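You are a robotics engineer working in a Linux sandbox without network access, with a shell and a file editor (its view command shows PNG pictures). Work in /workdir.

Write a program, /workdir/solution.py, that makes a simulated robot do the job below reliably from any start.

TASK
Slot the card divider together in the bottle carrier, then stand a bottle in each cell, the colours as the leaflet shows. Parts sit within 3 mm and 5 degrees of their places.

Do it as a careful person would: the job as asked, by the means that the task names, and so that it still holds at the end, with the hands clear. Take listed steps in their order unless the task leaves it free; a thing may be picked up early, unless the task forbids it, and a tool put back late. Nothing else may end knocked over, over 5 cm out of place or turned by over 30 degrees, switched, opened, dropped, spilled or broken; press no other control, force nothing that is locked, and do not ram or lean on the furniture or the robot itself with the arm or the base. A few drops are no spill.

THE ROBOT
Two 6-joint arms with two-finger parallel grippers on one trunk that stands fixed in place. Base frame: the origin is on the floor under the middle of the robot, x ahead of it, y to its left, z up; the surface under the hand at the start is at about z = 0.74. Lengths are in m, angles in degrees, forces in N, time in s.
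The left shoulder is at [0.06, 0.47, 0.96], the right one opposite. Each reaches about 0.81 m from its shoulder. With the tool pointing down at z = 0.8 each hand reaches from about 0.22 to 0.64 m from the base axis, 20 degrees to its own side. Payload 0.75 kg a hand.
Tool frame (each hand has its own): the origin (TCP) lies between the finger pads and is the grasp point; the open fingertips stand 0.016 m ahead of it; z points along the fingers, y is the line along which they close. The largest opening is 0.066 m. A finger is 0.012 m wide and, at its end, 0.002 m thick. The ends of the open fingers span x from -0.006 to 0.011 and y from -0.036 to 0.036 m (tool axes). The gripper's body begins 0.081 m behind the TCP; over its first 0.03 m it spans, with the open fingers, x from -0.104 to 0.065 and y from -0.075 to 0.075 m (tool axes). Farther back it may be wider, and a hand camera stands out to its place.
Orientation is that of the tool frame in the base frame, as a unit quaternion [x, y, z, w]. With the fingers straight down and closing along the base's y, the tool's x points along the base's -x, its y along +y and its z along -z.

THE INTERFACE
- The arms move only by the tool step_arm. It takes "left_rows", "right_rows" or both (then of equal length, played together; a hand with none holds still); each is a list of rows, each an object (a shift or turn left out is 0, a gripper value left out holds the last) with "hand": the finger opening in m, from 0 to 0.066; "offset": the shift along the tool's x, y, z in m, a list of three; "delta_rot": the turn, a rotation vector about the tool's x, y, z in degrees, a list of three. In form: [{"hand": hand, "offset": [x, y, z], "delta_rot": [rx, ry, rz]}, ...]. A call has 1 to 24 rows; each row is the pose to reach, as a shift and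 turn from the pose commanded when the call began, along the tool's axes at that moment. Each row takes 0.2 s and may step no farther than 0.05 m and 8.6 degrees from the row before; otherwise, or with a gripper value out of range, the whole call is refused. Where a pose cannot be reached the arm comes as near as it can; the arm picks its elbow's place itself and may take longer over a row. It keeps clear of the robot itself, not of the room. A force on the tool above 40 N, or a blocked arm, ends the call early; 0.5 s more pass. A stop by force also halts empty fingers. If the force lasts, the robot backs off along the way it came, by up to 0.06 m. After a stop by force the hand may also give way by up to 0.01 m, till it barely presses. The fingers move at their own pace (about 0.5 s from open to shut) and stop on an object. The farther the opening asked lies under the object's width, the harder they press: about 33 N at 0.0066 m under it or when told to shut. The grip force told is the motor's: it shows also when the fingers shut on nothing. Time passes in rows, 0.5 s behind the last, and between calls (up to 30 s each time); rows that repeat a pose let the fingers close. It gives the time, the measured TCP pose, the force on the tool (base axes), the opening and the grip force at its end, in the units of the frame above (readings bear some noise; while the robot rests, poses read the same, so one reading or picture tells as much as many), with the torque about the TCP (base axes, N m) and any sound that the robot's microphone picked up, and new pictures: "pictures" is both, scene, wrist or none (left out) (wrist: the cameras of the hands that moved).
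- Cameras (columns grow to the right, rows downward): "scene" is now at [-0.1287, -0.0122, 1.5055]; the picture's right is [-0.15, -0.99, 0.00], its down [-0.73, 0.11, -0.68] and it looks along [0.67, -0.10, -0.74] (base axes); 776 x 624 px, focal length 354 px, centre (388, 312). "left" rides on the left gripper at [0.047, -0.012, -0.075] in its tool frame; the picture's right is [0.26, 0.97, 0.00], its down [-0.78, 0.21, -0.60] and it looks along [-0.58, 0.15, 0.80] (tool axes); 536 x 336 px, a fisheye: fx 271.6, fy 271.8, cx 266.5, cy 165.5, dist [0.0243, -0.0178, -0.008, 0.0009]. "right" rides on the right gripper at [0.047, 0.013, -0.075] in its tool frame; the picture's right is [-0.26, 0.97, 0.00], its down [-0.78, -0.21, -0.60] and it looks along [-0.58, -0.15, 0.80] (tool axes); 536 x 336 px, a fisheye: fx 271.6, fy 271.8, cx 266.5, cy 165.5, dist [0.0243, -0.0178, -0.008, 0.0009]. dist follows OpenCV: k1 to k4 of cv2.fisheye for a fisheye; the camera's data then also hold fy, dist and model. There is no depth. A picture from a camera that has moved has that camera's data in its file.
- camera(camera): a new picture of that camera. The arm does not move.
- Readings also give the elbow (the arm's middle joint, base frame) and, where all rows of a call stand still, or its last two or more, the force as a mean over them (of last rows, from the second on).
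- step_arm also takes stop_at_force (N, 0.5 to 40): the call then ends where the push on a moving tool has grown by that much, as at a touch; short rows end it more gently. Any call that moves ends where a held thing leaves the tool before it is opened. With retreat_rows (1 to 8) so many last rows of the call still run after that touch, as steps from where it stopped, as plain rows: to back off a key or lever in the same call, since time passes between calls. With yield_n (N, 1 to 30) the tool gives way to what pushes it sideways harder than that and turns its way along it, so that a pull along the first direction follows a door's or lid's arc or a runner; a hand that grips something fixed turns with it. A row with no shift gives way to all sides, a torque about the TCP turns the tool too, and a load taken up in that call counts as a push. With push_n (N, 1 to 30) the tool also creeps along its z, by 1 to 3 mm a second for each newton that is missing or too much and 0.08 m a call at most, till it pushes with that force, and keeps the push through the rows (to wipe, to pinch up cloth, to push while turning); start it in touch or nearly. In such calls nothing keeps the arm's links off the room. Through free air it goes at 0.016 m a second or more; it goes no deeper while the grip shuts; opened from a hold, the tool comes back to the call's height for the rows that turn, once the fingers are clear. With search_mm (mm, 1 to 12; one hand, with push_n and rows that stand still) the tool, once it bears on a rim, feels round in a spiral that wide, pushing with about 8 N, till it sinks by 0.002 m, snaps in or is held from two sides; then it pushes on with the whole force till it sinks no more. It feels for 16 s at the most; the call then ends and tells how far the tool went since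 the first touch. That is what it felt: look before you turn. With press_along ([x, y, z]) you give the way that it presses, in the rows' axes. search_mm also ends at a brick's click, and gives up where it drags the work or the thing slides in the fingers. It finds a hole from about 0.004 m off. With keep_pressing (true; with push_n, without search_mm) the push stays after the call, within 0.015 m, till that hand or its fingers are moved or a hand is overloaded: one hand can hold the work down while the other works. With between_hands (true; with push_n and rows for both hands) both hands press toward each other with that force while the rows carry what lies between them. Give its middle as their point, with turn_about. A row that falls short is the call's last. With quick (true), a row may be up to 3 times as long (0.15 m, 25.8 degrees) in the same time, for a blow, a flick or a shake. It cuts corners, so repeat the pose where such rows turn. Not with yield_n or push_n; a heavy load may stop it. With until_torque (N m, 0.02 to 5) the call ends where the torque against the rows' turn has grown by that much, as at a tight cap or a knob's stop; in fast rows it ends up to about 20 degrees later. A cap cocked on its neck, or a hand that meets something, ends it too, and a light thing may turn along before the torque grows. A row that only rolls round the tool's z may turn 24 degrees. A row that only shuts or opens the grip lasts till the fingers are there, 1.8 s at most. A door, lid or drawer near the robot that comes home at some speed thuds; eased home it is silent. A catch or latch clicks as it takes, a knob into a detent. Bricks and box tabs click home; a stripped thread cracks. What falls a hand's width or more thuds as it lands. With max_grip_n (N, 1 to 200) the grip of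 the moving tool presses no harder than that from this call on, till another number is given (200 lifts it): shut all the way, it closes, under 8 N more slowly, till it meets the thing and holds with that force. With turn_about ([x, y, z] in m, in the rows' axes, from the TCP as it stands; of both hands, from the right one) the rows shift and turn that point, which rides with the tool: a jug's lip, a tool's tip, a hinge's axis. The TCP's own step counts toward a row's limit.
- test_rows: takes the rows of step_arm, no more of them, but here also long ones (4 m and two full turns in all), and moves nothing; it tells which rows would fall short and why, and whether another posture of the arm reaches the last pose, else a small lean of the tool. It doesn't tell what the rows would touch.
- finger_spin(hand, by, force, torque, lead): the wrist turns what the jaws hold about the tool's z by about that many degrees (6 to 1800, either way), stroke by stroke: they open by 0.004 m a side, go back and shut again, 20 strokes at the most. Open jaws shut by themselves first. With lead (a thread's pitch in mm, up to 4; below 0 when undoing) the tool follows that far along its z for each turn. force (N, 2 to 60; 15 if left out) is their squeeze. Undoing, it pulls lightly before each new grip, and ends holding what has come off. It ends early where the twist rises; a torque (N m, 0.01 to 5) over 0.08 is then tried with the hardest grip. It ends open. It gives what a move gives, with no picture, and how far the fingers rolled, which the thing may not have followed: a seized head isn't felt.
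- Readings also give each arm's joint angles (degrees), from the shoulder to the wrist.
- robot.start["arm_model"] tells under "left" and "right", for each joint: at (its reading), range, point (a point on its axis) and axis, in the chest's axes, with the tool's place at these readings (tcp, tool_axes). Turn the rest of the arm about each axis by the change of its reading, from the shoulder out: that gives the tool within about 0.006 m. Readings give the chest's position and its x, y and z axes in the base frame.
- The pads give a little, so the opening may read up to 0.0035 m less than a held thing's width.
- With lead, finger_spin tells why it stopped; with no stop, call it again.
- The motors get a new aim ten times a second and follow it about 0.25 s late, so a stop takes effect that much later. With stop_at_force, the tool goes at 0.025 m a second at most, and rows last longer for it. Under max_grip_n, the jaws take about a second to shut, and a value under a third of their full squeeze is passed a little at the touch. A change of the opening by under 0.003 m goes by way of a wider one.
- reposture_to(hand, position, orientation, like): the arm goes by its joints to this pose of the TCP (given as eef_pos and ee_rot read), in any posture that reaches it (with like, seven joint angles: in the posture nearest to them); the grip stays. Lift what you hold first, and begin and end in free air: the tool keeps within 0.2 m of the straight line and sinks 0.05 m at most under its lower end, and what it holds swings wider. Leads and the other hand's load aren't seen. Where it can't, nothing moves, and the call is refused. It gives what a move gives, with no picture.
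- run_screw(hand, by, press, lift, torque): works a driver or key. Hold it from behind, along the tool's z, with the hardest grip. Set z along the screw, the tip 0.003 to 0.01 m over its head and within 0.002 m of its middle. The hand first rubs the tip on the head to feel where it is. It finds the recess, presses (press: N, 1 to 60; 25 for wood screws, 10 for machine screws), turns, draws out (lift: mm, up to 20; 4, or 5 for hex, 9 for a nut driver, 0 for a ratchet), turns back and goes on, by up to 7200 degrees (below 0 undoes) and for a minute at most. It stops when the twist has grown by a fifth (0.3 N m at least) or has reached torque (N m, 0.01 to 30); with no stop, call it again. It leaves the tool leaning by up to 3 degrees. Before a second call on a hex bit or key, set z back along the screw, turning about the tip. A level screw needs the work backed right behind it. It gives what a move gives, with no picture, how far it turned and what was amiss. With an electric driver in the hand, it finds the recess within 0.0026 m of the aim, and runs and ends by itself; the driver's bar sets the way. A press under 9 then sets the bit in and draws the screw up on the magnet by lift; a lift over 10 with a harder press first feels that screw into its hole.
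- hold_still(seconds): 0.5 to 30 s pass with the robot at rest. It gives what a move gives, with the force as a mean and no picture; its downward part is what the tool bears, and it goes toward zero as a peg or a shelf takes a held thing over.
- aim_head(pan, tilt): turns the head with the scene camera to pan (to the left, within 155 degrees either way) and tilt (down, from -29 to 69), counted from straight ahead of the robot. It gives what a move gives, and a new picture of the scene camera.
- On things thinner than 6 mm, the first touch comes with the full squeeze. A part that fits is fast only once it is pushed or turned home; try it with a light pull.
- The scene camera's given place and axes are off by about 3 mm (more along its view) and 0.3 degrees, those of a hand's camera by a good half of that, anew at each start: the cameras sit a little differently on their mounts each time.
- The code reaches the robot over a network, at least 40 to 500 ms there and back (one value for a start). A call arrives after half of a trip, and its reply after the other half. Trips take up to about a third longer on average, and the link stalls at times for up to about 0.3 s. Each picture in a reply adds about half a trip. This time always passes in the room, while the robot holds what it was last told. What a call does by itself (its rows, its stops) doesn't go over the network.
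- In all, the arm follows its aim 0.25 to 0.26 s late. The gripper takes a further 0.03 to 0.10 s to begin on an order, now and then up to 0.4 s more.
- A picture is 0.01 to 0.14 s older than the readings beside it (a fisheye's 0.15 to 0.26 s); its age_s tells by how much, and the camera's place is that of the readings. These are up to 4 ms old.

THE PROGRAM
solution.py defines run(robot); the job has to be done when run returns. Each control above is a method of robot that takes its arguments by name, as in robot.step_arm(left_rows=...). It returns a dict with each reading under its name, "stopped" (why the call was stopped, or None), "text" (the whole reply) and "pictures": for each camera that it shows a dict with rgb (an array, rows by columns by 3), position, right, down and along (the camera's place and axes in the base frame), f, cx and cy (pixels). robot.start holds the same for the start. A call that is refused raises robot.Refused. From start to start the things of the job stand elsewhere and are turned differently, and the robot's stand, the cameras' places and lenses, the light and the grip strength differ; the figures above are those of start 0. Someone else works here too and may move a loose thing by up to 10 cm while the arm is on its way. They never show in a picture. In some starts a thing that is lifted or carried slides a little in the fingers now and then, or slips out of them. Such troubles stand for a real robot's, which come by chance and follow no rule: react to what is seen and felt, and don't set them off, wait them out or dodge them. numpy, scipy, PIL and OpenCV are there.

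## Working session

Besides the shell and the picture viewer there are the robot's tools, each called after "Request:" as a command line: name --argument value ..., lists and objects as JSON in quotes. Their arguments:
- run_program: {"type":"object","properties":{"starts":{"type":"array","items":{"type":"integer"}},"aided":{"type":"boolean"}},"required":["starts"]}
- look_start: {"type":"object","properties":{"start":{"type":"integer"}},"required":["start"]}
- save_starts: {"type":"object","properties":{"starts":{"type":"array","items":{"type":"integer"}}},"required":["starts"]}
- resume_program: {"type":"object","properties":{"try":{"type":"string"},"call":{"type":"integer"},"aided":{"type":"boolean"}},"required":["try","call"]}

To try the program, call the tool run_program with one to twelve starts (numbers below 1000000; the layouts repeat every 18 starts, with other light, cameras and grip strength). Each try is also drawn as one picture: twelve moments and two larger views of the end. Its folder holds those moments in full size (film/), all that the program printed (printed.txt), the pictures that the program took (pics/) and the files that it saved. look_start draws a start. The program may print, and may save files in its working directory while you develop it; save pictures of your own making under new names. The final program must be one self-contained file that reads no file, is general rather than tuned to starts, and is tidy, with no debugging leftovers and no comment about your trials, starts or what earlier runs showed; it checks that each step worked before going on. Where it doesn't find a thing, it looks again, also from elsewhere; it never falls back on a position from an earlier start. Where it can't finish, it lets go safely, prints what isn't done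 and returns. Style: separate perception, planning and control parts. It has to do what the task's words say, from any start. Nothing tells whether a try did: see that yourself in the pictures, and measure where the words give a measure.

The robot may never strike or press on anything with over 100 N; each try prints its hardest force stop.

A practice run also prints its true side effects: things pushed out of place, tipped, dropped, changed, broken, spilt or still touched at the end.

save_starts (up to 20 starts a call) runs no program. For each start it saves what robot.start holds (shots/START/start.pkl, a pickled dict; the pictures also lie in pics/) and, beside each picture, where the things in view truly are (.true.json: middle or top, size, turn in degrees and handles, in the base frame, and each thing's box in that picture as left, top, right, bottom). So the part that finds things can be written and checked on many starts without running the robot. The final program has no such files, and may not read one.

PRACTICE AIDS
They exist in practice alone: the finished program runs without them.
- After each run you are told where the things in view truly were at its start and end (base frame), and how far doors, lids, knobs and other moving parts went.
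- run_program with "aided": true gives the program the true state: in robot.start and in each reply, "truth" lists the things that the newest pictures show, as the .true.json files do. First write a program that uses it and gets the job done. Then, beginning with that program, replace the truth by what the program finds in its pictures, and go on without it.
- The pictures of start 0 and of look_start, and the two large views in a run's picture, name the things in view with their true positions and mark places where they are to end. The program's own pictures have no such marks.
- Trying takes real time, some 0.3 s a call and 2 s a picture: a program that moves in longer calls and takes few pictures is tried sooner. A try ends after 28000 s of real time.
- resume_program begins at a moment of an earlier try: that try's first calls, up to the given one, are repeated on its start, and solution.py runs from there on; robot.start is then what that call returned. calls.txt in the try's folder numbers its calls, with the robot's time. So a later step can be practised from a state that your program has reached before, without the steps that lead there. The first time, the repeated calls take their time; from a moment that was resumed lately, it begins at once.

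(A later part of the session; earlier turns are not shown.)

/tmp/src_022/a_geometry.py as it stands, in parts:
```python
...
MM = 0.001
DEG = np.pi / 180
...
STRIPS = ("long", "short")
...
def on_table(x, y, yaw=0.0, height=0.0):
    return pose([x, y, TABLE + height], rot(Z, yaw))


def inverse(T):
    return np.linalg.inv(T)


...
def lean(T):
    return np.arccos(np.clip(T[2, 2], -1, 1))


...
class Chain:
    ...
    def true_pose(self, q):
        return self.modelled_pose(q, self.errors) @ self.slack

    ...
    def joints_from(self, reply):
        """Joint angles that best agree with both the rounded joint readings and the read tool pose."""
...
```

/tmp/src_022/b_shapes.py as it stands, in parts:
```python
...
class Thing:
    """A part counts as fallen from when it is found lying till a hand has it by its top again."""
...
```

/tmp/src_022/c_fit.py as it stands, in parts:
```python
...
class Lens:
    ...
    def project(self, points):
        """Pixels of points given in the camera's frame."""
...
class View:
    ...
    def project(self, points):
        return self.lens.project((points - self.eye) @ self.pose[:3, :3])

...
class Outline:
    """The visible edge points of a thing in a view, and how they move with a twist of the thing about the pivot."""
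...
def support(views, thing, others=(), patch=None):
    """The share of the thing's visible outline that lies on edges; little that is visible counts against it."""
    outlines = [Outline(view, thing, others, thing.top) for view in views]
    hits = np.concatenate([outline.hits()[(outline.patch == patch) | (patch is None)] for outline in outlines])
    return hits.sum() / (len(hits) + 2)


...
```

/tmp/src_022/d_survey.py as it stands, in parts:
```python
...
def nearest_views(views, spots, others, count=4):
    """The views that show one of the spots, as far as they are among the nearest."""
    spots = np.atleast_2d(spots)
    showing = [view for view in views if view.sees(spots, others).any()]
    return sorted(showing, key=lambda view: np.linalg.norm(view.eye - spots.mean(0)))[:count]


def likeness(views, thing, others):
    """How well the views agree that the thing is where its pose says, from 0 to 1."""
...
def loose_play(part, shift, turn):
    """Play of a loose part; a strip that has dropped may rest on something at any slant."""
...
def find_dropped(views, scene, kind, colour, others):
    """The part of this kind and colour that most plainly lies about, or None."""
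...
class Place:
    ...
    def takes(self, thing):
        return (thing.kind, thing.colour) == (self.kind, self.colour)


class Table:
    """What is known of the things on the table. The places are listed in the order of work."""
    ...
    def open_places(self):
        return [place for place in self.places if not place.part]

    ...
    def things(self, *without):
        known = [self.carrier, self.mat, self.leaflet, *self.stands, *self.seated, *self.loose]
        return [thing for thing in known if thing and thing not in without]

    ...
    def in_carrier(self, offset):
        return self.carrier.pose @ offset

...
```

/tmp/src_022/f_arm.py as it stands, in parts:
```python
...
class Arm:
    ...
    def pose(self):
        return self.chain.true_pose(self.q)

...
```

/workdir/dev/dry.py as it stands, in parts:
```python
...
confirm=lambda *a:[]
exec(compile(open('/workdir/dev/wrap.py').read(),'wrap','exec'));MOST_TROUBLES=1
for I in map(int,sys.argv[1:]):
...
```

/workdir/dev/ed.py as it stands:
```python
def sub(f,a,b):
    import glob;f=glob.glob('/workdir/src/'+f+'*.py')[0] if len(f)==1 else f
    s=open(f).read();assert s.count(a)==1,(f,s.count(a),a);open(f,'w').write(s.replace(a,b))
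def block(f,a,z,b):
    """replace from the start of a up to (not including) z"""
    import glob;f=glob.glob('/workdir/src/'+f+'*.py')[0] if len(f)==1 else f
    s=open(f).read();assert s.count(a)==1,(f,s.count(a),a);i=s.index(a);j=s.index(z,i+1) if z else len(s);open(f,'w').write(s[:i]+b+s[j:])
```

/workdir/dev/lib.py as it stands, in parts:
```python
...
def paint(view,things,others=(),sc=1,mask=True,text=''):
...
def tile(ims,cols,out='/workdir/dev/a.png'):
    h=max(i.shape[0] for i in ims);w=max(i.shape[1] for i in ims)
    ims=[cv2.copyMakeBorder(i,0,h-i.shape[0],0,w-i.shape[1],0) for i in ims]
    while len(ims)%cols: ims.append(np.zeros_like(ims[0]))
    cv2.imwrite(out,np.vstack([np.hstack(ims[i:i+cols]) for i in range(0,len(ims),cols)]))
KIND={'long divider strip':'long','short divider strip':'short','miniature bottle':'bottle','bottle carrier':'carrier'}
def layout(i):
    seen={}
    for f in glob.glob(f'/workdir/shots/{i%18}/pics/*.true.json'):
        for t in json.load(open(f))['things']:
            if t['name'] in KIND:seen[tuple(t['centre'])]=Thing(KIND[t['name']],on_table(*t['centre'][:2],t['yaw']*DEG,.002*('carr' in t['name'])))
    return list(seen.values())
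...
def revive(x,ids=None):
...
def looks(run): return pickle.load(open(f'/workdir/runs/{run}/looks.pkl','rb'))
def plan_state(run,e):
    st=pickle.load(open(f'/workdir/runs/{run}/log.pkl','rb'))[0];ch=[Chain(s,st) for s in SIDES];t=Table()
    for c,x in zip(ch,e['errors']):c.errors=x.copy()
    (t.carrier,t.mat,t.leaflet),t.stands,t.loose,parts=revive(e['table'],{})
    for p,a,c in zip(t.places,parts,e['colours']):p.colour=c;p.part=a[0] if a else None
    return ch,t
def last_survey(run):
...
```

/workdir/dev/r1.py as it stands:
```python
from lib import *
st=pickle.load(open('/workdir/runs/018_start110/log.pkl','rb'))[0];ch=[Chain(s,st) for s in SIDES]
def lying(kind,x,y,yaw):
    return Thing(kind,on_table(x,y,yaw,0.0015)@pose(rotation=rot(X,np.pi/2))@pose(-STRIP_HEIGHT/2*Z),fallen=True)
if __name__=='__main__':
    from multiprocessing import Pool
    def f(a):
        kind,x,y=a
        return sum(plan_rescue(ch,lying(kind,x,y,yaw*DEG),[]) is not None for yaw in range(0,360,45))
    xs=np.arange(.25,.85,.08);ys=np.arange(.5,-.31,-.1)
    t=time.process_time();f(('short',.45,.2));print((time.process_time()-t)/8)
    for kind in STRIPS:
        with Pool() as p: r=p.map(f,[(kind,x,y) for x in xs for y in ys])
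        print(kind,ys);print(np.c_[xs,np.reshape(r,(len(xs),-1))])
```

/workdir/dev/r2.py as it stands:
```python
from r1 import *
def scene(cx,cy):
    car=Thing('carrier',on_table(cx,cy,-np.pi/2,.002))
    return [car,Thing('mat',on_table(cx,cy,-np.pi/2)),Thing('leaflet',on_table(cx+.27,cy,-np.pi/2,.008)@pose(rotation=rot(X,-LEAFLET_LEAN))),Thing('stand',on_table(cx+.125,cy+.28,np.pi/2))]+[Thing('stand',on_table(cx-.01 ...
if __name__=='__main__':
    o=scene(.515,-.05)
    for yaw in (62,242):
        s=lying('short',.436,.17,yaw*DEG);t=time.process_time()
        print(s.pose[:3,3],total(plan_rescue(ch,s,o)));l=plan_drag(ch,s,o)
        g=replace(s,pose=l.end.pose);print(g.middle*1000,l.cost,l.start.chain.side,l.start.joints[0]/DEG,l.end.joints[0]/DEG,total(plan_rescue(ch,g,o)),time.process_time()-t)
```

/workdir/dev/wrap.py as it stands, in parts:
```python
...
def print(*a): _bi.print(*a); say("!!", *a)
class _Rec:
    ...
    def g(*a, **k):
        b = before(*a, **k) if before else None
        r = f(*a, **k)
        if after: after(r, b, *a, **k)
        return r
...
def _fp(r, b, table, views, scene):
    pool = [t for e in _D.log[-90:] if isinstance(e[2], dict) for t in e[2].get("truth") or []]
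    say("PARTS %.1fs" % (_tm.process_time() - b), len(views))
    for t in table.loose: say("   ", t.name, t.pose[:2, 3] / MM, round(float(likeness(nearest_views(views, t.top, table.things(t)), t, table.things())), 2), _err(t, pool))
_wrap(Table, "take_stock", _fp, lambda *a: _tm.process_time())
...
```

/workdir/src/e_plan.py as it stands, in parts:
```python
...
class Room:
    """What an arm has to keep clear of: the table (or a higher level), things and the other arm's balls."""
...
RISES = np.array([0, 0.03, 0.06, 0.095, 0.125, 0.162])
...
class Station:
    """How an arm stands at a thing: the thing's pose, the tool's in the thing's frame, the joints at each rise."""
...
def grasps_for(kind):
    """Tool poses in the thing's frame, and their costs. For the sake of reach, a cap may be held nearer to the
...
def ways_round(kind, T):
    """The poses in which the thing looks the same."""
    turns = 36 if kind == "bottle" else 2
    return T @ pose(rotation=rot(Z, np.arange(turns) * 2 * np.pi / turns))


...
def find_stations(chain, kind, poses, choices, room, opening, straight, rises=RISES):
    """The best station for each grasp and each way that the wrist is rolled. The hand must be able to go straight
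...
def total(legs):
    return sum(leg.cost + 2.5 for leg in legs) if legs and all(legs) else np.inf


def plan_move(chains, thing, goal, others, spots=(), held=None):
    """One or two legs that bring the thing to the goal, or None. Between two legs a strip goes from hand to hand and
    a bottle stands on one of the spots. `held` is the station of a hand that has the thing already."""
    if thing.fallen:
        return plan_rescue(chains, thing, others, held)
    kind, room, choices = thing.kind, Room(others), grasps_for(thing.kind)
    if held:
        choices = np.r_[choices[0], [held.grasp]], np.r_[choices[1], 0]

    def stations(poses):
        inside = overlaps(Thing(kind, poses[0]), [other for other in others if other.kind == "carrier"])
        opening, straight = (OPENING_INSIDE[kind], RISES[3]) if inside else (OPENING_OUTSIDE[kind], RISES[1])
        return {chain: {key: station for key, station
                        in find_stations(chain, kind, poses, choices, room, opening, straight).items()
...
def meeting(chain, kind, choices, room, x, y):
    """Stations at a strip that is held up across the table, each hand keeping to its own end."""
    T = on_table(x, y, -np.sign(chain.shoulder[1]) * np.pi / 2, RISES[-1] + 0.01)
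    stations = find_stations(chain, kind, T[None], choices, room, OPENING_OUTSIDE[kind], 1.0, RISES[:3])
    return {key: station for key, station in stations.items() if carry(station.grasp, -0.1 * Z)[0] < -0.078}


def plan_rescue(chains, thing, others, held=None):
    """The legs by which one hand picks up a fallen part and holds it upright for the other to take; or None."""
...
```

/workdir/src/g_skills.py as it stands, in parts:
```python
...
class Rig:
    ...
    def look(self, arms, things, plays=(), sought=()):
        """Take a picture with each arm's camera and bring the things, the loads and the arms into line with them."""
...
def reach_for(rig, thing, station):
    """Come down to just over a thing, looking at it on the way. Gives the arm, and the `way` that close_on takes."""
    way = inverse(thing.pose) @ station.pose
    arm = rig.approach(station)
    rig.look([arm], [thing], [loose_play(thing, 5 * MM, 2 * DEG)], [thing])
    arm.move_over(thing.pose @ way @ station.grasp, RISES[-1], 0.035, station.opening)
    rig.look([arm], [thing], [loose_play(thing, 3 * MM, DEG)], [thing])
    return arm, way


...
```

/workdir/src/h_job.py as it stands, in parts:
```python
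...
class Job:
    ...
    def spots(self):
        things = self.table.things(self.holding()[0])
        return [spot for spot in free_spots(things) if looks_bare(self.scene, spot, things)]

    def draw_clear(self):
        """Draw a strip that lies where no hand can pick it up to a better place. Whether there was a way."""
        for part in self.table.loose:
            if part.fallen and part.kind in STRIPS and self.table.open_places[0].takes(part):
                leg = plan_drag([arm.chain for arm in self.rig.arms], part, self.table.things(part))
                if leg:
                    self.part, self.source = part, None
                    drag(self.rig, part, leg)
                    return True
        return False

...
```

```bash
cd /workdir && sed -n 20,362p src/c_fit.py
```

```text
# Two convex pieces that cover one shut finger, in the tool frame.
FINGER_HULLS = [np.array(corners) * MM for corners in (
    [[-4, 1, 18], [6, 0, 18], [-18, 4, -42], [18, 4, -50], [-22, 30, -46], [22, 26, -46]],
    [[-19, 4, -38], [-22, 7, -78], [-20, 36, -50], [27, 10, -48], [23, 28, -50], [27, 6, -58], [31, 26, -58],
     [30, 7, -82], [14, 28, -76]])]


def frame_of(picture):
    u, _, v = np.linalg.svd(np.c_[picture["right"], picture["down"], picture["along"]])
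    return pose(picture["position"], u @ v)


class Lens:
    """Projection of one camera; a hand's camera also knows its mount, and so what the fingers hide."""

    def __init__(self, picture, mount=None):
        self.shape = picture["rgb"].shape[:2]
        self.focal = np.array([picture["f"], picture.get("fy", picture["f"])])
        self.centre = np.array([picture["cx"], picture["cy"]])
        self.fisheye = picture.get("dist")
        self.mount = mount
        self.masks = {}

    def project(self, points):
        """Pixels of points given in the camera's frame."""
        radius = np.linalg.norm(points[..., :2], axis=-1, keepdims=True) + 1e-12
        angle = np.minimum(np.arctan2(radius, points[..., 2:]), 1.4)
        if self.fisheye is None:
            out = np.tan(angle)
        else:
            out = angle * np.polyval(np.r_[self.fisheye[::-1], 1], angle ** 2)
        return self.centre + self.focal * points[..., :2] * out / radius

    def mask(self, opening):
        """The pixels that show the room."""
        key = round(opening / MM)
        if key not in self.masks:
            mask = np.ones(self.shape, np.uint8)
            if self.mount is not None:
                pixels = np.moveaxis(np.indices(self.shape)[::-1], 0, -1)
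                mask[np.linalg.norm((pixels - self.centre) / self.focal, axis=-1) > 1.03] = 0
                for corners, side in itertools.product(FINGER_HULLS, (-1, 1)):
                    corners = carry(inverse(self.mount), (corners + Y * opening / 2) * [1, side, 1])
                    points = np.linspace(corners[:, None], corners[None], 8).reshape(-1, 3)
                    cv2.fillConvexPoly(mask, cv2.convexHull(self.project(points).astype(np.int32)), 0)
            self.masks[key] = cv2.erode(mask, np.ones((9, 9)), borderValue=0).astype(bool)
        return self.masks[key]

    def shows(self, pixels, opening):
        return at_pixels(self.mask(opening), pixels)


def at_pixels(image, pixels):
    """Values of the nearest pixels; the picture's border stands for all that lies beyond it."""
    columns = np.clip(pixels[..., 0] + 0.5, 0, image.shape[1] - 1).astype(np.intp)
    return image[np.clip(pixels[..., 1] + 0.5, 0, image.shape[0] - 1).astype(np.intp), columns]


def hidden(eye, points, things, balls=None):
    """Which points are hidden from the eye by the things or the balls."""
    rays = points - eye
    blocked = np.zeros(len(points), bool)
    for T, half, _ in (solid for thing in things for solid in thing.solids()):
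        origin, way = (eye - T[:3, 3]) @ T[:3, :3], rays @ T[:3, :3] + 1e-12
        near, far = ((s * np.sign(way) * half - origin) / way for s in (-1, 1))
        blocked |= (near.max(1) < np.minimum(far.min(1), 0.99)) & (far.min(1) > 0)
    if balls is not None:
        centres, length = balls[0] - eye, np.linalg.norm(rays, axis=1, keepdims=True)
        along = unit(rays) @ centres.T
        miss = (centres ** 2).sum(1) - along ** 2
        blocked |= ((along > 0) & (along < length) & (miss < balls[1] ** 2)).any(1)
    return blocked


class View:
    """A picture with its camera's pose, the balls of the arms in it, and colours relative to the table's."""

    def __init__(self, rgb, lens, camera_pose, things, balls, opening=0.0):
        self.lens, self.pose, self.balls, self.opening = lens, camera_pose, balls, opening
        # What is nearly white in the picture may be far brighter; where all is white, no edge can be seen.
        whiteness = np.maximum(rgb.min(2, keepdims=True) - 235.0, 0)
        self.glare = cv2.erode(np.uint8(whiteness > 8), np.ones((3, 3))).astype(bool)
        rgb = rgb + 1.5 * whiteness
        spots = np.mgrid[0.2:0.8:0.01, -0.6:0.6:0.01, TABLE:TABLE + 1].reshape(3, -1).T
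        pixels = self.project(spots[self.sees(spots, things)])
        table = np.median(at_pixels(rgb, pixels) if len(pixels) else rgb.reshape(-1, 3), axis=0)
        self.colours = cv2.GaussianBlur((rgb / np.maximum(table, 10)).astype(np.float32), (0, 0), 0.6)
        lines = cv2.morphologyEx(np.log(self.colours.mean(2) + 0.12), cv2.MORPH_BLACKHAT,
                                 cv2.getStructuringElement(cv2.MORPH_ELLIPSE, (7, 7)))
        self.channels = np.array([*(self.colours @ np.float32(tint) for tint in TINTS.values()), 0.7 * lines])

    @property
    def eye(self):
        return self.pose[:3, 3]

    def project(self, points):
        return self.lens.project((points - self.eye) @ self.pose[:3, :3])

    def sees(self, points, others):
        seen = self.lens.shows(self.project(points), self.opening)
        seen[seen] = ~hidden(self.eye, points[seen], others, self.balls)
        return seen


def rectangle(x, y, z):
    return np.array([[x, y, z], [-x, y, z], [-x, -y, z], [x, -y, z]])


def ring(radius, z):
    return rot(Z, np.arange(48) * np.pi / 24) @ [radius, 0, z]


BOTTLE_BODY = np.concatenate([ring(radius, height) for radius, height in BOTTLE_PROFILE])


def patches(thing):
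    """Convex patches of the thing, the top one first: corners in its own frame, tint, and the heights between which
    their outline counts."""
    x, y, z = SIZE[thing.kind] * [0.5, 0.5, 1]
    block, anywhere = np.r_[rectangle(x, y, z), rectangle(x, y, 0)], (-np.inf, np.inf)
    if thing.kind == "mat":
        return [(block, "dark", anywhere)]
    if thing.kind == "leaflet":
        plan = PLAN_MIDDLE + rectangle(0.068, 0.035, 0)[:, [0, 2, 1]]
        return [(block, "bright", anywhere), (plan, "dark", anywhere)]
    if thing.kind == "carrier":
        return [(rectangle(x, y, z), "bright", anywhere), (rectangle(x - WALL, y - WALL, z), "dark", anywhere)]
    if thing.kind in STRIPS and thing.lies:
        slot = rectangle(SLOT_WIDTH / 2, z / 4, 0)[:, [0, 2, 1]]
        return [(block, "brown", anywhere), *((middle + slot, "dark", anywhere) for middle in SLOTS[thing.kind])]
    if thing.kind in STRIPS:
        return [(rectangle(x, y, z), "bright", anywhere), (block, "brown", (-np.inf, z - MM))]
    clear, shoulder = thing.colour == "clear", BOTTLE_PROFILE[-2][1]
    cap, glass = ("bright", "dark line") if clear else (thing.colour + " cap", thing.colour)
    if thing.lies:
        return [(np.r_[ring(CAP_RADIUS, z), ring(CAP_RADIUS, z - CAP_HEIGHT)], cap, (z - CAP_HEIGHT + MM, np.inf)),
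                (BOTTLE_BODY, glass, (-np.inf, shoulder))]
    flanks = [] if clear else [(BOTTLE_BODY, glass, (6 * MM, shoulder))]
    return [(ring(CAP_RADIUS, z), cap, anywhere), *flanks, (BOTTLE_BODY, "dark line", (-np.inf, 5 * MM))]


def contour(corners, eye, spacing):
    """Points and tangents along the outline of the corners as the eye sees it, clockwise and an angle apart."""
    ahead = unit(unit(corners - eye).mean(0))
    right = unit(np.cross(ahead, X if abs(ahead[0]) < 0.8 else Y))
    local = (corners - eye) @ np.c_[right, np.cross(ahead, right), ahead]
    flat = local[:, :2] / np.maximum(local[:, 2:], 1e-3)
    loop = corners[cv2.convexHull(np.float32(flat * 1000), returnPoints=False).ravel()]
    sides = np.roll(loop, -1, 0) - loop
    ends = np.cumsum(np.linalg.norm(unit(loop + sides - eye) - unit(loop - eye), axis=1))
    count = max(int(ends[-1] / spacing), 10)
    place = np.interp((np.arange(count) + 0.5) / count * ends[-1], np.r_[0, ends], np.arange(len(loop) + 1))
    side = np.minimum(place.astype(int), len(loop) - 1)
    return loop[side] + sides[side] * (place - side)[:, None], unit(sides[side])


class Outline:
    """The visible edge points of a thing in a view, and how they move with a twist of the thing about the pivot."""

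    SPACING = 4.0

    def __init__(self, view, thing, others, pivot):
        self.view, self.thing = view, thing
        eye = carry(inverse(thing.pose), view.eye)
        parts = []
        for patch, (corners, tint, (low, high)) in enumerate(patches(thing)):
            points, tangents = contour(corners, eye, self.SPACING / view.lens.focal[0])
            labels = np.tile([min(patch, 1), CHANNELS.index(tint)], (len(points), 1))
            part = np.c_[carry(thing.pose, points), tangents @ thing.pose[:3, :3].T, labels]
            parts.append(part[(points[:, 2] > low) & (points[:, 2] < high)])
        # From above, a bottle hides its own foot, and glare may make its cap paler than its glass.
        from_above = thing.kind == "bottle" and unit(eye)[2] > 0.95
        table = np.concatenate(parts[:-1] if from_above else parts)
        table = table[view.sees(table[:, :3], [other for other in others if other is not thing])]
        table = table[~(at_pixels(view.glare, view.project(table[:, :3])) & (table[:, 7] <= CHANNELS.index("dark")))]
        points, tangents = table[:, :3], table[:, 3:6]
        self.patch, self.tint = table[:, 6:].T.astype(int)
        self.either_way = (self.patch == 0) & from_above & (thing.colour != "clear")
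        self.pixels = view.project(points)
        slope = np.stack([view.project(points + 1e-5 * axis) - self.pixels for axis in (X, Y, Z)], -1) / 1e-5
        self.normals = unit(np.einsum("nij,nj->ni", slope, tangents))[:, ::-1] * [1, -1]
        self.motion = np.concatenate([slope, np.cross((points - pivot)[:, None], slope)], -1)

    def edges(self, reach):
        """For each point the offset along its normal to the best edge within reach, and that edge's strength."""
        steps = np.arange(-2 * reach - 3, 2 * reach + 4) / 2
        pixels = self.pixels[:, None] + steps[:, None] * self.normals[:, None]
        where = [np.broadcast_to(self.tint[:, None], pixels.shape[:2]), pixels[..., 1], pixels[..., 0]]
        profile = map_coordinates(self.view.channels, where, order=1, mode="nearest")
        drop = (profile[:, :-4] - profile[:, 4:]) / CONTRAST
        before, here, after, steps = drop[:, :-2], drop[:, 1:-1], drop[:, 2:], steps[3:-3]
        strength = np.where((here >= before) & (here > after), np.maximum(here, 0), 0)
        best = (np.arange(len(drop)), (np.tanh(strength / 2) / (1 + (steps / reach) ** 2)).argmax(1))
        between = (before - after)[best] / np.minimum((before - 2 * here + after)[best], -1e-6) / 4
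        return steps[best[1]] + np.clip(between, -0.5, 0.5), np.clip(1.5 * strength[best] - 0.5, 0, 1)

    def match(self, twists, stride):
        """How much of the outline lies on edges after each of the twists, roughly."""
        image, part = self.view.channels, slice(None, None, stride)
        pixels = np.float32(self.pixels[part]) + np.tensordot(np.float32(twists), np.float32(self.motion[part]), (1, 2))
        levels = []
        for side in (-2, 2):
            spot = (pixels + np.float32(side * self.normals[part] + 0.5)).astype(np.int32)
            levels.append(image[self.tint[part], spot[..., 1].clip(0, image.shape[1] - 1),
                                spot[..., 0].clip(0, image.shape[2] - 1)])
        contrast = np.tanh((levels[0] - levels[1]) / (3 * CONTRAST))
        return np.where(self.either_way[part], np.abs(contrast), contrast).sum(1)

    def hits(self):
        """For each point, whether it lies on an edge."""
        offsets, strength = self.edges(2)
        return (np.abs(offsets) < 1.3) * strength


def coarse_search(outlines, motions):
    """The values of unit normal unknowns that best lay the outlines on edges; motions map them to twists."""
    slopes = np.concatenate([outline.motion @ motion for outline, motion in zip(outlines, motions)])
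    _, travel, axes = np.linalg.svd(slopes.reshape(-1, slopes.shape[-1]) / np.sqrt(len(slopes)), full_matrices=False)
    stride, random = len(slopes) // 140 + 1, np.random.default_rng(0)

    def merit(values):
        flat = values.reshape(-1, len(travel))
        match = sum(outline.match(flat @ motion.T, stride) for outline, motion in zip(outlines, motions))
        return (match - 0.5 * (flat ** 2).sum(1)).reshape(values.shape[:-1])

    count = int(np.clip(30 * np.prod(np.maximum(travel / 1.5, 1)), 200, 40000))
    values = 1.2 * random.normal(size=(count, len(travel)))
    values = values[np.argsort(-merit(values))[:8 + count // 800]]
    for pixels in (3, 3, 2, 2, 1, 1, 0.5):
        steps = random.normal(size=(len(values), 40, len(travel))) / np.sqrt(4 + 2 * (travel / pixels) ** 2) @ axes
        steps[:, 0] = 0
        merits = merit(values[:, None] + steps)
        values = values + steps[np.arange(len(values)), merits.argmax(1)]
    return values[merits.max(1).argmax()]


@dataclass(eq=False)
class Play:
    """How some things or views may be off together: the columns of spread are twists about the pivot, one sigma each.

    A fit leaves here what the pictures told about them, as an information matrix over those columns.
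    """
    members: list
    spread: np.ndarray
    pivot: np.ndarray
    information: np.ndarray = None


def play_in(frame, members, shift, turn):
    """Play along and about the axes of a frame."""
    sigma = np.r_[shift, turn]
    return Play(members, (np.kron(np.eye(2), frame[:3, :3]) * sigma)[:, sigma > 0], frame[:3, 3])


def sliding(thing, shift, turn=0.0, riders=()):
    """Play of a thing on the table."""
    return play_in(pose(thing.pose[:3, 3]), [thing, *riders], [shift, shift, 0], [0, 0, turn])


def fit(views, things, plays, others=()):
    """Move things and views within their play till the things' outlines lie on the pictures' edges."""
    pivot, hiders = things[0].top, list({*things, *others})
    ends = np.cumsum([play.spread.shape[1] for play in plays])
    columns = [slice(end - play.spread.shape[1], end) for play, end in zip(plays, ends)]
    motion = {node: np.zeros((6, ends[-1])) for node in [*views, *hiders, *(m for p in plays for m in p.members)]}
    for play, span in zip(plays, columns):
        for member in play.members:
            motion[member][:, span] = repivot(play.pivot, pivot) @ play.spread
    pairs = [(view, thing, motion[thing] - motion[view]) for view in views for thing in things]
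    pairs = [pair for pair in pairs if pair[2].any()]
    values = np.zeros(ends[-1])

    def advance(step):
        values[:] += step
        for play, span in zip(plays, columns):
            for member in play.members:
                member.pose = twisted(member.pose, play.spread @ step[span], play.pivot)

    for span in columns:
        own = [(Outline(view, thing, hiders, pivot), relative[:, span]) for view, thing, relative in pairs
               if relative[:, span].any() and not relative[:, span.stop:].any()]
        if sum(len(outline.pixels) for outline, _ in own) >= 10:
            advance(np.eye(len(values))[:, span] @ coarse_search(*zip(*own)))
    for reach in (5, 3, 2, 2):
        outlines = [Outline(view, thing, hiders, pivot) for view, thing, _ in pairs]
        rows = np.concatenate([np.einsum("ni,nij->nj", outline.normals, outline.motion) @ pair[2]
                               for outline, pair in zip(outlines, pairs)])
        offsets, strength = np.concatenate([outline.edges(reach) for outline in outlines], axis=1)
        step = np.zeros(len(values))
        for _ in range(5):
            weights = strength / (1 + ((offsets - rows @ step) / (0.4 * reach)) ** 2) / EDGE_NOISE ** 2
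            normal = rows.T @ (rows * weights[:, None]) + np.eye(len(values))
            step = np.linalg.solve(normal, rows.T @ (weights * offsets) - values)
        advance(step)
    for play, span in zip(plays, columns):
        play.information = inverse(inverse(normal)[span, span]) - np.eye(span.stop - span.start)


def support(views, thing, others=(), patch=None):
    """The share of the thing's visible outline that lies on edges; little that is visible counts against it."""
    outlines = [Outline(view, thing, others, thing.top) for view in views]
    hits = np.concatenate([outline.hits()[(outline.patch == patch) | (patch is None)] for outline in outlines])
    return hits.sum() / (len(hits) + 2)


def is_there(views, thing, others):
    """Whether the views show the thing where its pose says; of a bottle, the cap or the glass will do."""
    return any(support(views, thing, others, patch) > LEAST_SUPPORT
               for patch in ((0, 1) if thing.kind == "bottle" else (None,)))


def locate(views, things, plays, others, sought):
    """Fit, if need be once more with wider play. Whether the sought things were found; if not, nothing is moved."""
    before = {member: member.pose for play in plays for member in play.members}
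    for widening in (1, 3):
        for play in plays:
            play.spread = play.spread * widening
        fit(views, things, plays, others)
        if all(is_there(views, thing, others) for thing in sought):
            return True
        for member, T in before.items():
            member.pose = T
    return False


def find_swing(views, bottle, others):
    """If the glass of a held bottle is in sight but not where it is thought to be, try how far it has swung."""
    def glass_hits(thing):
        outlines = [Outline(view, thing, others, thing.top) for view in views]
        return np.concatenate([outline.hits()[outline.patch == 1] for outline in outlines])

    hits = glass_hits(bottle)
    if len(hits) < 6 or hits.mean() > 0.6:
        return
    best, start = 1.15 * hits.sum() + 1, replace(bottle)
    swings = np.mgrid[-20:21:4, -20:21:4, 0:1].reshape(3, -1).T * DEG
    for swing in swings[np.linalg.norm(swings, axis=1) < 21 * DEG]:
        swung = replace(start, pose=twisted(start.pose, np.r_[0, 0, 0, swing], start.top))
        fit(views, [swung], [play_in(pose(swung.top), [swung], [0.7 * MM] * 3, np.array([1.3, 1.3, 0]) * DEG)], others)
        hits = glass_hits(swung)
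        merit = hits.sum() - np.linalg.norm(swung.pose[:3, 2] - start.pose[:3, 2]) / (5 * DEG)
        if merit > best and hits.sum() > LEAST_SUPPORT * len(hits):
            best, bottle.pose = merit, swung.pose
```

```bash
cd /workdir && for s in 301 302; do echo == $s; grep -n "PLAN\|!!\|DRAG\|look False" runs/026_start$s/trace.txt | cut -c1-170 | tail -n 12; done; grep -B9 -m1 "missed" runs/026_start301/trace.txt | cut -c1-170;  grep -B9 "missed" runs/026_start301/trace.txt | tail -10 | cut -c1-170; export OMP_NUM_THREADS=1; (timeout 550 python3 dev/replay.py runs/026_start300 runs/026_start302 runs/026_start305 runs/026_start307 > /tmp/rp1.txt 2>&1 &  nohup python3 dev/replay.py runs/026_start304 runs/026_start306 runs/026_start303 runs/026_start301 > /tmp/rp2.txt 2>&1 & ) ; sleep 200; cat /tmp/rp1.txt /tmp/rp2.txt
```

```text
== 301
137:[144 332s] PLAN 0.1s ('long strip', array([540.9, 133.6, 935.5]), 'long grooves', [('left', 42, 1.1)])
156:[163 358s] PLAN 0.2s ('short strip', array([503.1, 305.9, 740. ]), 'middle slot', [('left', 12, 3.7)])
165:[174 382s] PLAN 0.0s ('short strip', array([502. , 303.3, 900.6]), 'middle slot', [('left', 12, 0.7)])
168:[177 393s] !! Trouble: the left arm stopped: dev drop.
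198:[207 444s] PLAN 0.3s ('short strip', array([502.5, 375.9, 740. ]), 'middle slot', [('left', 12, 4.1)])
207:[217 479s] PLAN 0.0s ('short strip', array([502.1, 373.7, 901. ]), 'middle slot', [('left', 12, 0.9)])
209:[218 482s] !! Trouble: the left arm stopped: dev drop.
238:[248 533s] PLAN 0.3s ('short strip', array([472. , 424.9, 778.3]), 'middle slot', [('left', 12, 5.1)])
246:[258 580s] !! Trouble: the left hand missed the short strip.
327:[338 788s] !! Trouble: no part found for the left slot.
355:[368 867s] PLAN 1.0s ('short strip', array([555.8, 264. , 771.8]), 'middle slot', [('left', 90, 3.3), ('right', 35, 0.4)])
367:[382 919s] !! Trouble: the left hand missed the short strip.
== 302
123:[134 321s] PLAN 0.3s ('short strip', array([453.8, 294. , 740. ]), 'middle slot', [('left', 12, 4.6)])
132:[145 349s] !! Trouble: the left arm stopped: dev drop.
163:[176 410s] PLAN 1.2s ('short strip', array([452. , 290.8, 762.7]), 'middle slot', [('left', 90, 3.4), ('right', 35, 0.4)])
173:[187 452s] PLAN 0.1s ('short strip', array([451. , 289.1, 924.1]), 'middle slot', [('left', 90, 0.6), ('right', 35, 0.4)])
183:[199 482s] PLAN 0.2s None
184:[199 482s] !! Trouble: no way to fill the middle slot.
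185:[201 484s] PLAN 0.2s None
186:[201 484s] !! Trouble: no way to fill the middle slot.
187:[203 487s] PLAN 0.2s None
188:[203 487s] !! Trouble: no way to fill the middle slot.
189:[205 489s] PLAN 0.2s None
190:[205 489s] !! Trouble: no way to fill the middle slot.
[248 533s]     clear bottle [ 754.3 -201. ] 0.0 err[-2.4  7.6 -0.5] lean 0.0/0
[248 533s] PLAN 0.3s ('short strip', array([472. , 424.9, 778.3]), 'middle slot', [('left', 12, 5.1)])
[250 571s]     mv l 34 [ 506.   431.2 1009.8] e [ 0.9  0.7 -0.1 -0.   0.1 -0.2] F [5.7, -0.2, 1.7] q [ -4.  30.  58.  -3. 108.  -6.]
[252 572s]   look True short strip [0.57] err[-26.5  -8.2  39.2] lean 8.6/0 moved [-0.1 -0.4 -0.  -0.   0.   0. ] [ 2.3  9.3  1.6 -3.1  0.3 -0.8]
[253 575s]     mv l 9 [508.5 441.6 884. ] e [0.4 2.5 2.2 0.3 0.1 0.3] F [0.8, 1.0, 1.0] q [-2. 35. 74. -5. 88. -0.]
[255 576s]   look True short strip [0.68] err[-27.7  -6.2  35.6] lean 9.3/0 moved [ 0.2 -0.3  0.4  0.   0.  -0. ] [-1.2  2.  -3.6 -0.6  0.2  0.1]
[256 578s]     mv l 6 [507.4 443.9 845.3] e [ 1.3 -1.1 -0.   0.2  0.1  0.1] F [0.3, 0.4, 1.1] q [-2. 38. 76. -6. 83.  1.]
[257 579s]     grip l 0.0 0.0 e [-0.6 -0.3 -0.8 -0.2  0.2 -0. ] F [-2.6, 0.4, -0.2]
[258 580s]     grip l 0.022 0.0222 e [ 0.7 -0.2  0.2  0.  -0.2  0. ] F [-0.5, 0.2, -0.6]
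[258 580s] !! Trouble: the left hand missed the short strip.
[373 907s]     mv l 9 [548.  258.9 840.6] e [ 0.3  1.7 -0.8  0.2 -0.   0. ] F [-1.2, 0.3, 0.1] q [-13.  55.  52. -32.  90.  26.]
[375 908s]   look True short strip [0.89] err[-1.6  1.4 -0.8] lean 90.5/90 moved [-0.1  0.1  0.  -0.   0.  -0. ] [ 0.6 -0.6 -0.2  0.4 -0.3  0.1]
[376 910s]     mv l 5 [548.4 258.  805.3] e [ 0.2  1.5 -0.9  0.   0.1  0.2] F [-0.5, 0.8, 2.0] q [-13.  58.  52. -32.  86.  27.]
[377 912s]     mv l 4 [548.3 257.5 805.6] e [ 3.1  0.   3.5 -0.1 -0.8  0.3] F [-0.5, 0.9, 0.7] q [-13.  58.  52. -32.  86.  27.]
[378 913s]     mv l 3 [547.3 257.7 804.5] e [-0.1  0.7  0.9 -0.  -0.2 -0.1] F [0.9, 0.3, 1.7] q [-13.  58.  53. -32.  86.  28.]
[379 914s]     mv l 4 [547.7 257.6 804.5] e [ 0.5 -0.2  0.9  0.  -0.2  0.2] F [-5.0, 1.0, -0.1] q [-13.  58.  53. -32.  86.  27.]
[380 917s]     mv l 11 [560.3 243.3 797.1] e [ 0.2  0.7  0.7 -0.   0.  -0.2] F [-6.6, 2.4, 1.2] q [-14.  63.  43. -32.  89.  24.]
[381 918s]     grip l 0.0 0.0001 e [ 0.4 -0.1 -0.3  0.  -0.1  0.1] F [3.0, -0.5, -1.3]
[382 919s]     grip l 0.054 0.0544 e [-0.   0.  -0.6  0.  -0.   0.1] F [5.7, -0.6, -1.2]
[382 919s] !! Trouble: the left hand missed the short strip.
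```

```bash
cd /workdir && sleep 120; cat /tmp/rp1.txt /tmp/rp2.txt; ls -la runs/026*/looks.pkl; cat > dev/r4.py <<'E'
from lib import *
ims=[]
for s in (300,305,307):
    try:L=looks(f'026_start{s}')
    except Exception as x:print(x);continue
    e=next(e for e in L if not e.get('ok',1));v,t,p,o,so=revive(e['args']);ims.append(paint(v[0],t,o,text=str(s)));print(s,v[0].project(t[0].middle),len(Outline(v[0],t[0],o,t[0].top).pixels))
tile(ims,3)
run='026_start302';e=[e for e in looks(run) if e['what']=='plan'][-1];ch,t=plan_state(run,e)
load=max(t.loose,key=lambda x:x.pose[2,3]);log=pickle.load(open(f'/workdir/runs/{run}/log.pkl','rb'))[1]
q=ch[1].joints_from(log[-1][2]);held=Station(ch[1],load.pose,inverse(load.pose)@ch[1].true_pose(q),q[None]);print(held.grasp,q/DEG)
o=t.things(load);room=Room(o);g=grasps_for('short');choices=np.r_[g[0],[held.grasp]],np.r_[g[1],0]
for c in ch:
    for name,oo in (('all',o),('nobottles',[x for x in o if x.kind!='bottle'])):
        print(c.side,name,{int(k[0]):round(float(s.cost),1) for k,s in find_stations(c,'short',ways_round('short',t.in_carrier(t.places[1].offset)),choices,Room(oo),.016,RISES[3]).items()})
    print(' meet',[sorted({int(k[0]) for k in meeting(c,'short',choices,room,x,y)}) for x in (.34,.42) for y in (-.05,.05)])
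E
cd dev; OMP_NUM_THREADS=1 python3 r4.py
```

```text
-rw-r--r-- 1 agent agent 1081541 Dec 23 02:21 runs/026_start300/looks.pkl
-rw-r--r-- 1 agent agent 1067018 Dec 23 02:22 runs/026_start302/looks.pkl
-rw-r--r-- 1 agent agent 2235016 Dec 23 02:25 runs/026_start304/looks.pkl
-rw-r--r-- 1 agent agent 1048345 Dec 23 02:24 runs/026_start305/looks.pkl
300 [369.81 -84.36] 0
305 [198.37 -78.52] 0
[Errno 2] No such file or directory: '/workdir/runs/026_start307/looks.pkl'
[[ 0.82  0.    0.57 -0.03]
 [ 0.   -1.    0.    0.  ]
 [ 0.57  0.   -0.82  0.07]
 [ 0.    0.    0.    1.  ]] [ 71.12  27.88  65.87 -29.7   74.18 -99.79]
left all {0: 2.9}
left nobottles {9: 3.7, 8: 2.9, 7: 2.3, 0: 1.7, 6: 1.7, 5: 1.2, 1: 1.0, 4: 0.8, 2: 0.6, 3: 0.6, 11: 0.5}
 meet [[3, 4, 5, 6, 7, 8, 9, 10, 11], [3, 4, 5, 6, 7, 8, 9, 10, 11], [3, 4, 5, 6, 7, 8, 9, 10, 11], [3, 4, 5, 6, 7, 8, 9, 10, 11]]
right all {}
right nobottles {}
 meet [[3, 4, 5, 6, 7, 8, 9, 10, 11], [3, 4, 5, 6, 7, 8, 9, 10, 11], [3, 4, 5, 6, 7, 8, 9, 10, 11], [3, 4, 5, 6, 7, 8, 9, 10, 11]]
```

```bash
cd /workdir/dev && cat > /tmp/e.py <<'E'
from ed import *
sub('g','''    rig.look([arm], [thing], [loose_play(thing, 5 * MM, 2 * DEG)], [thing])
''','''    # A hand that leans for a fallen part may look past it from up here.
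    rig.look([arm], [thing], [loose_play(thing, 5 * MM, 2 * DEG)], [] if thing.fallen else [thing])
''')
sub('e','''    """One or two legs that bring the thing to the goal, or None. Between two legs a strip goes from hand to hand and
    a bottle stands on one of the spots. `held` is the station of a hand that has the thing already."""
    if thing.fallen:
        return plan_rescue(chains, thing, others, held)
''','''    """The legs that bring the thing to the goal, or None. Between two legs a strip goes from hand to hand and a
    bottle stands on one of the spots. `held` is the station of a hand that has the thing already."""
    if thing.fallen:
        rescue = plan_rescue(chains, thing, others, held)
        onward = rescue and plan_move(chains, replace(thing, fallen=False), goal, others, spots, rescue[1].start)
        return onward and [rescue[0], *onward]
''')
sub('h','''        for part in self.table.loose:
            if part.fallen and part.kind in STRIPS and self.table.open_places[0].takes(part):
''','''        place = self.table.open_places[0]
        for part in self.table.loose:
            if part.fallen and part.kind in STRIPS and place.takes(part) and part is not self.part:
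''')
sub('/workdir/dev/wrap.py','round(float(likeness(nearest_views(views, t.top, table.things(t)), t, table.things())), 2), ','')
E
PYTHONPATH=. python3 /tmp/e.py
cat > r5.py <<'E'
from r2 import *
from multiprocessing import Pool
def f(k):
    rng=np.random.default_rng(k);L=layout(k);car=next(t for t in L if t.kind=='carrier');cx,cy=car.pose[:2,3];out=[];T=Table()
    for n,p in enumerate(T.places[:4]):
        o=scene(cx,cy)+[Thing(q.kind,car.pose@q.offset) for q in T.places[:n]];r=[]
        for _ in range(2):
            s=lying(p.kind,.38,cy+rng.uniform(.15,.35),rng.uniform(0,6.3));l=plan_move(ch,s,car.pose@p.offset,o)
            r.append(''.join(x.start.chain.side[0] for x in l)+'%d'%total(l) if l else '--' if plan_rescue(ch,s,o) else 'x')
        out.append(r)
    return k,round(cx,3),round(cy,2),out
with Pool() as p:
    for r in p.map(f,range(18)):print(*r)
E
OMP_NUM_THREADS=1 timeout 550 python3 r5.py; cat /tmp/rp1.txt /tmp/rp2.txt
```

```text
0 0.465 0.0 [['lr10', 'rl10'], ['lr9', 'x'], ['lr9', 'lr10'], ['lr11', 'lr11']]
1 0.465 0.0 [['lrl19', 'rl13'], ['lr10', 'lr10'], ['lr10', 'lr10'], ['lr10', 'lr11']]
2 0.515 -0.05 [['lr8', 'lrl20'], ['lr9', 'lr9'], ['lr10', 'lr10'], ['lr10', 'lr10']]
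3 0.465 0.0 [['x', 'lr8'], ['lr10', 'lr10'], ['lr10', 'lr10'], ['lr11', 'lr11']]
4 0.465 0.0 [['lrl18', 'lrl19'], ['lr10', 'lr10'], ['lr11', 'lr11'], ['lr12', 'lr11']]
5 0.565 0.05 [['lrl11', 'lrl16'], ['lrl13', 'lrl14'], ['lrl15', 'lrl16'], ['lrl14', 'lrl14']]
6 0.565 0.0 [['lr13', 'lr13'], ['lr11', 'lr12'], ['lr10', 'lr9'], ['lrl14', 'lrl14']]
7 0.515 -0.05 [['lr8', 'lr8'], ['lr9', 'lr9'], ['lr10', 'lr11'], ['lr10', 'lr10']]
8 0.465 -0.1 [['lr8', 'lr8'], ['lr10', 'lr10'], ['lr11', 'lr11'], ['lr11', 'lr10']]
9 0.465 0.1 [['lrl11', 'lrl11'], ['lrl14', 'lrl14'], ['lr11', 'lr11'], ['lrl14', 'lrl23']]
10 0.515 -0.05 [['lr8', 'lr8'], ['lr10', 'lr9'], ['lr9', 'lr11'], ['lr9', 'lr9']]
11 0.465 -0.05 [['lr8', 'lr8'], ['lr9', 'lr10'], ['lr10', 'lr10'], ['lr11', 'lr16']]
12 0.465 -0.1 [['rlr12', 'rlr12'], ['lr11', 'lr10'], ['lr10', 'lr12'], ['lr10', 'lr10']]
13 0.515 0.1 [['lrl11', 'lrl11'], ['lrl14', 'lrl14'], ['lrl14', 'lrl14'], ['lrl13', 'lrl14']]
14 0.465 0.1 [['lrl11', 'lrl11'], ['lrl14', 'lrl15'], ['lr11', 'lr11'], ['x', 'lrl14']]
15 0.565 0.0 [['lrl13', 'lrl13'], ['lrl16', 'lr12'], ['lr9', 'lr9'], ['lrl14', 'lrl14']]
16 0.465 0.0 [['lr8', 'lr8'], ['lr10', 'lr9'], ['lr9', 'lr10'], ['lr14', 'lr11']]
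17 0.515 0.0 [['lr8', 'lr8'], ['lr10', 'lr11'], ['lr9', 'lr11'], ['lrl14', 'lrl14']]
runs/026_start300 67 [105, 137, 173, 205]
runs/026_start302 60 []
runs/026_start305 66 [101, 134, 166, 198]
runs/026_start307 43 [104]
```

```bash
cd /workdir/dev && sleep 240; ls -la ../runs/026*/looks.pkl | cut -c40-; cat > r6.py <<'E'
from lib import *
ims=[]
for run in ('026_start304:200','026_start306:260','026_start303:150'):
    try:views,others,scene,truth=last_survey(run)
    except Exception as x:print(x);continue
    t=[t for t in truth if 'strip' in t['name'] and t['centre'][2]>.8][0];print(run,len(views),t['centre'],t['yaw'],t['tilt'],[o.kind for o in others])
    c=np.array(t['centre'])
    for v in nearest_views(views,c,others)[:3]+[scene]:
        u,w=v.project(c).astype(int);r=110 if v is not scene else 55
        im=cv2.copyMakeBorder(cv2.imread(v.file),r,r,r,r,0)[w:w+2*r,u:u+2*r];ims.append(cv2.resize(im,(330,330),interpolation=cv2.INTER_CUBIC))
tile(ims,4)
E
OMP_NUM_THREADS=1 python3 r6.py
```

```text
 02:21 ../runs/026_start300/looks.pkl
 02:22 ../runs/026_start302/looks.pkl
 02:25 ../runs/026_start304/looks.pkl
 02:24 ../runs/026_start305/looks.pkl
 02:30 ../runs/026_start306/looks.pkl
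 02:25 ../runs/026_start307/looks.pkl
026_start304:200 21 [0.466, 0.008, 0.827] 0.0 0 ['carrier', 'mat', 'leaflet', 'stand', 'stand', 'stand', 'stand', 'long']
026_start306:260 21 [0.466, 0.001, 0.819] 0.0 16 ['carrier', 'mat', 'leaflet', 'stand', 'stand', 'stand', 'stand', 'long']
[Errno 2] No such file or directory: '/workdir/runs/026_start303/looks.pkl'
```

View /workdir/dev/a.png

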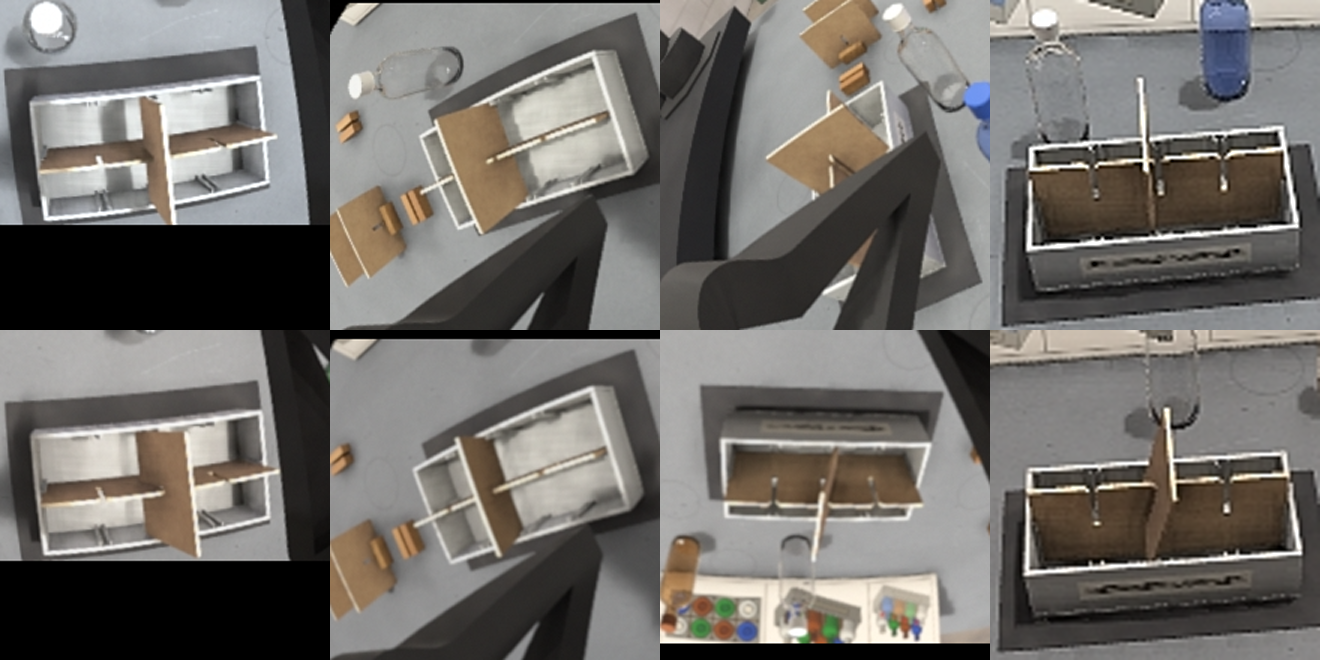

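```bash
cd /workdir/dev && ls ../runs/01[3-6]*/looks.pkl 2>/dev/null | tr '\n' ' '; grep -l last_survey *.py; cat > r7.py <<'E'
from lib import *
import lib
for run in sys.argv[1:]:
    views,others,scene,truth=last_survey(run)
    t=[t for t in truth if 'strip' in t['name'] and t['centre'][2]>.8][0];print(run,t['centre'],t['yaw'],t['tilt']);kind=KIND[t['name']]
    others=others+[Thing(KIND[x['name']],on_table(*x['centre'][:2],x['yaw']*DEG)) for x in truth if abs(x['foot_top_z'][0]-.74)<.002 and x['tilt']<5]
    for name,hr in (('as is',has_room),('no check',lambda *a:True)):
        lib.has_room=hr;t0=time.process_time();p=find_dropped(views,scene,kind,'',others)
        if p:
            near=nearest_views(views,p.middle,others);print('  ',name,p.middle*1000,lean(p.pose)/DEG,[round(float(support([*near,scene],p,others,k)),2) for k in (0,1)],time.process_time()-t0)
        else:print('  ',name,None)
E
OMP_NUM_THREADS=1 python3 r7.py 026_start304:200 026_start306:260 026_start304:290 026_start306:340; ls ../runs/026*/looks.pkl | wc -l
```

```text
../runs/014_start34/looks.pkl ../runs/014_start35/looks.pkl ../runs/014_start36/looks.pkl ../runs/014_start37/looks.pkl ../runs/014_start38/looks.pkl ../runs/014_start39/looks.pkl ../runs/014_start40/looks.pkl ../runs/014_start42/looks.pkl ../runs/014_start43/looks.pkl ../runs/014_start44/looks.pkl ../runs/015_start45/looks.pkl ../runs/015_start46/looks.pkl ../runs/015_start47/looks.pkl ../runs/015_start48/looks.pkl ../runs/015_start49/looks.pkl ../runs/015_start50/looks.pkl ../runs/015_start52/looks.pkl ../runs/015_start54/looks.pkl ../runs/015_start55/looks.pkl ../runs/015_start57/looks.pkl lib.py
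p8.py
r6.py
s8.py
s9.py
026_start304:200 [0.466, 0.008, 0.827] 0.0 0
   as is [457.19 277.65 781.72] 0.4159155623077386 [0.99, 0.92] 24.36395995
   no check [457.19 277.65 781.72] 0.4159155623077386 [0.99, 0.92] 23.989868741000002
026_start306:260 [0.466, 0.001, 0.819] 0.0 16
   as is None
   no check [458.46 340.56 782.45] 0.45049346994040623 [0.83, 0.86] 26.507355974999996
026_start304:290 [0.466, 0.008, 0.827] 0.0 0
   as is [457.29 347.61 782.56] 0.3887665903284231 [0.97, 0.76] 26.08678443299999
   no check [457.29 347.61 782.56] 0.3887665903284231 [0.97, 0.76] 26.59758042300001
026_start306:340 [0.466, 0.001, 0.819] 0.0 16
   as is None
   no check [457.03 270.71 781.44] 0.6068113768835145 [0.72, 0.84] 24.869804453
6
```

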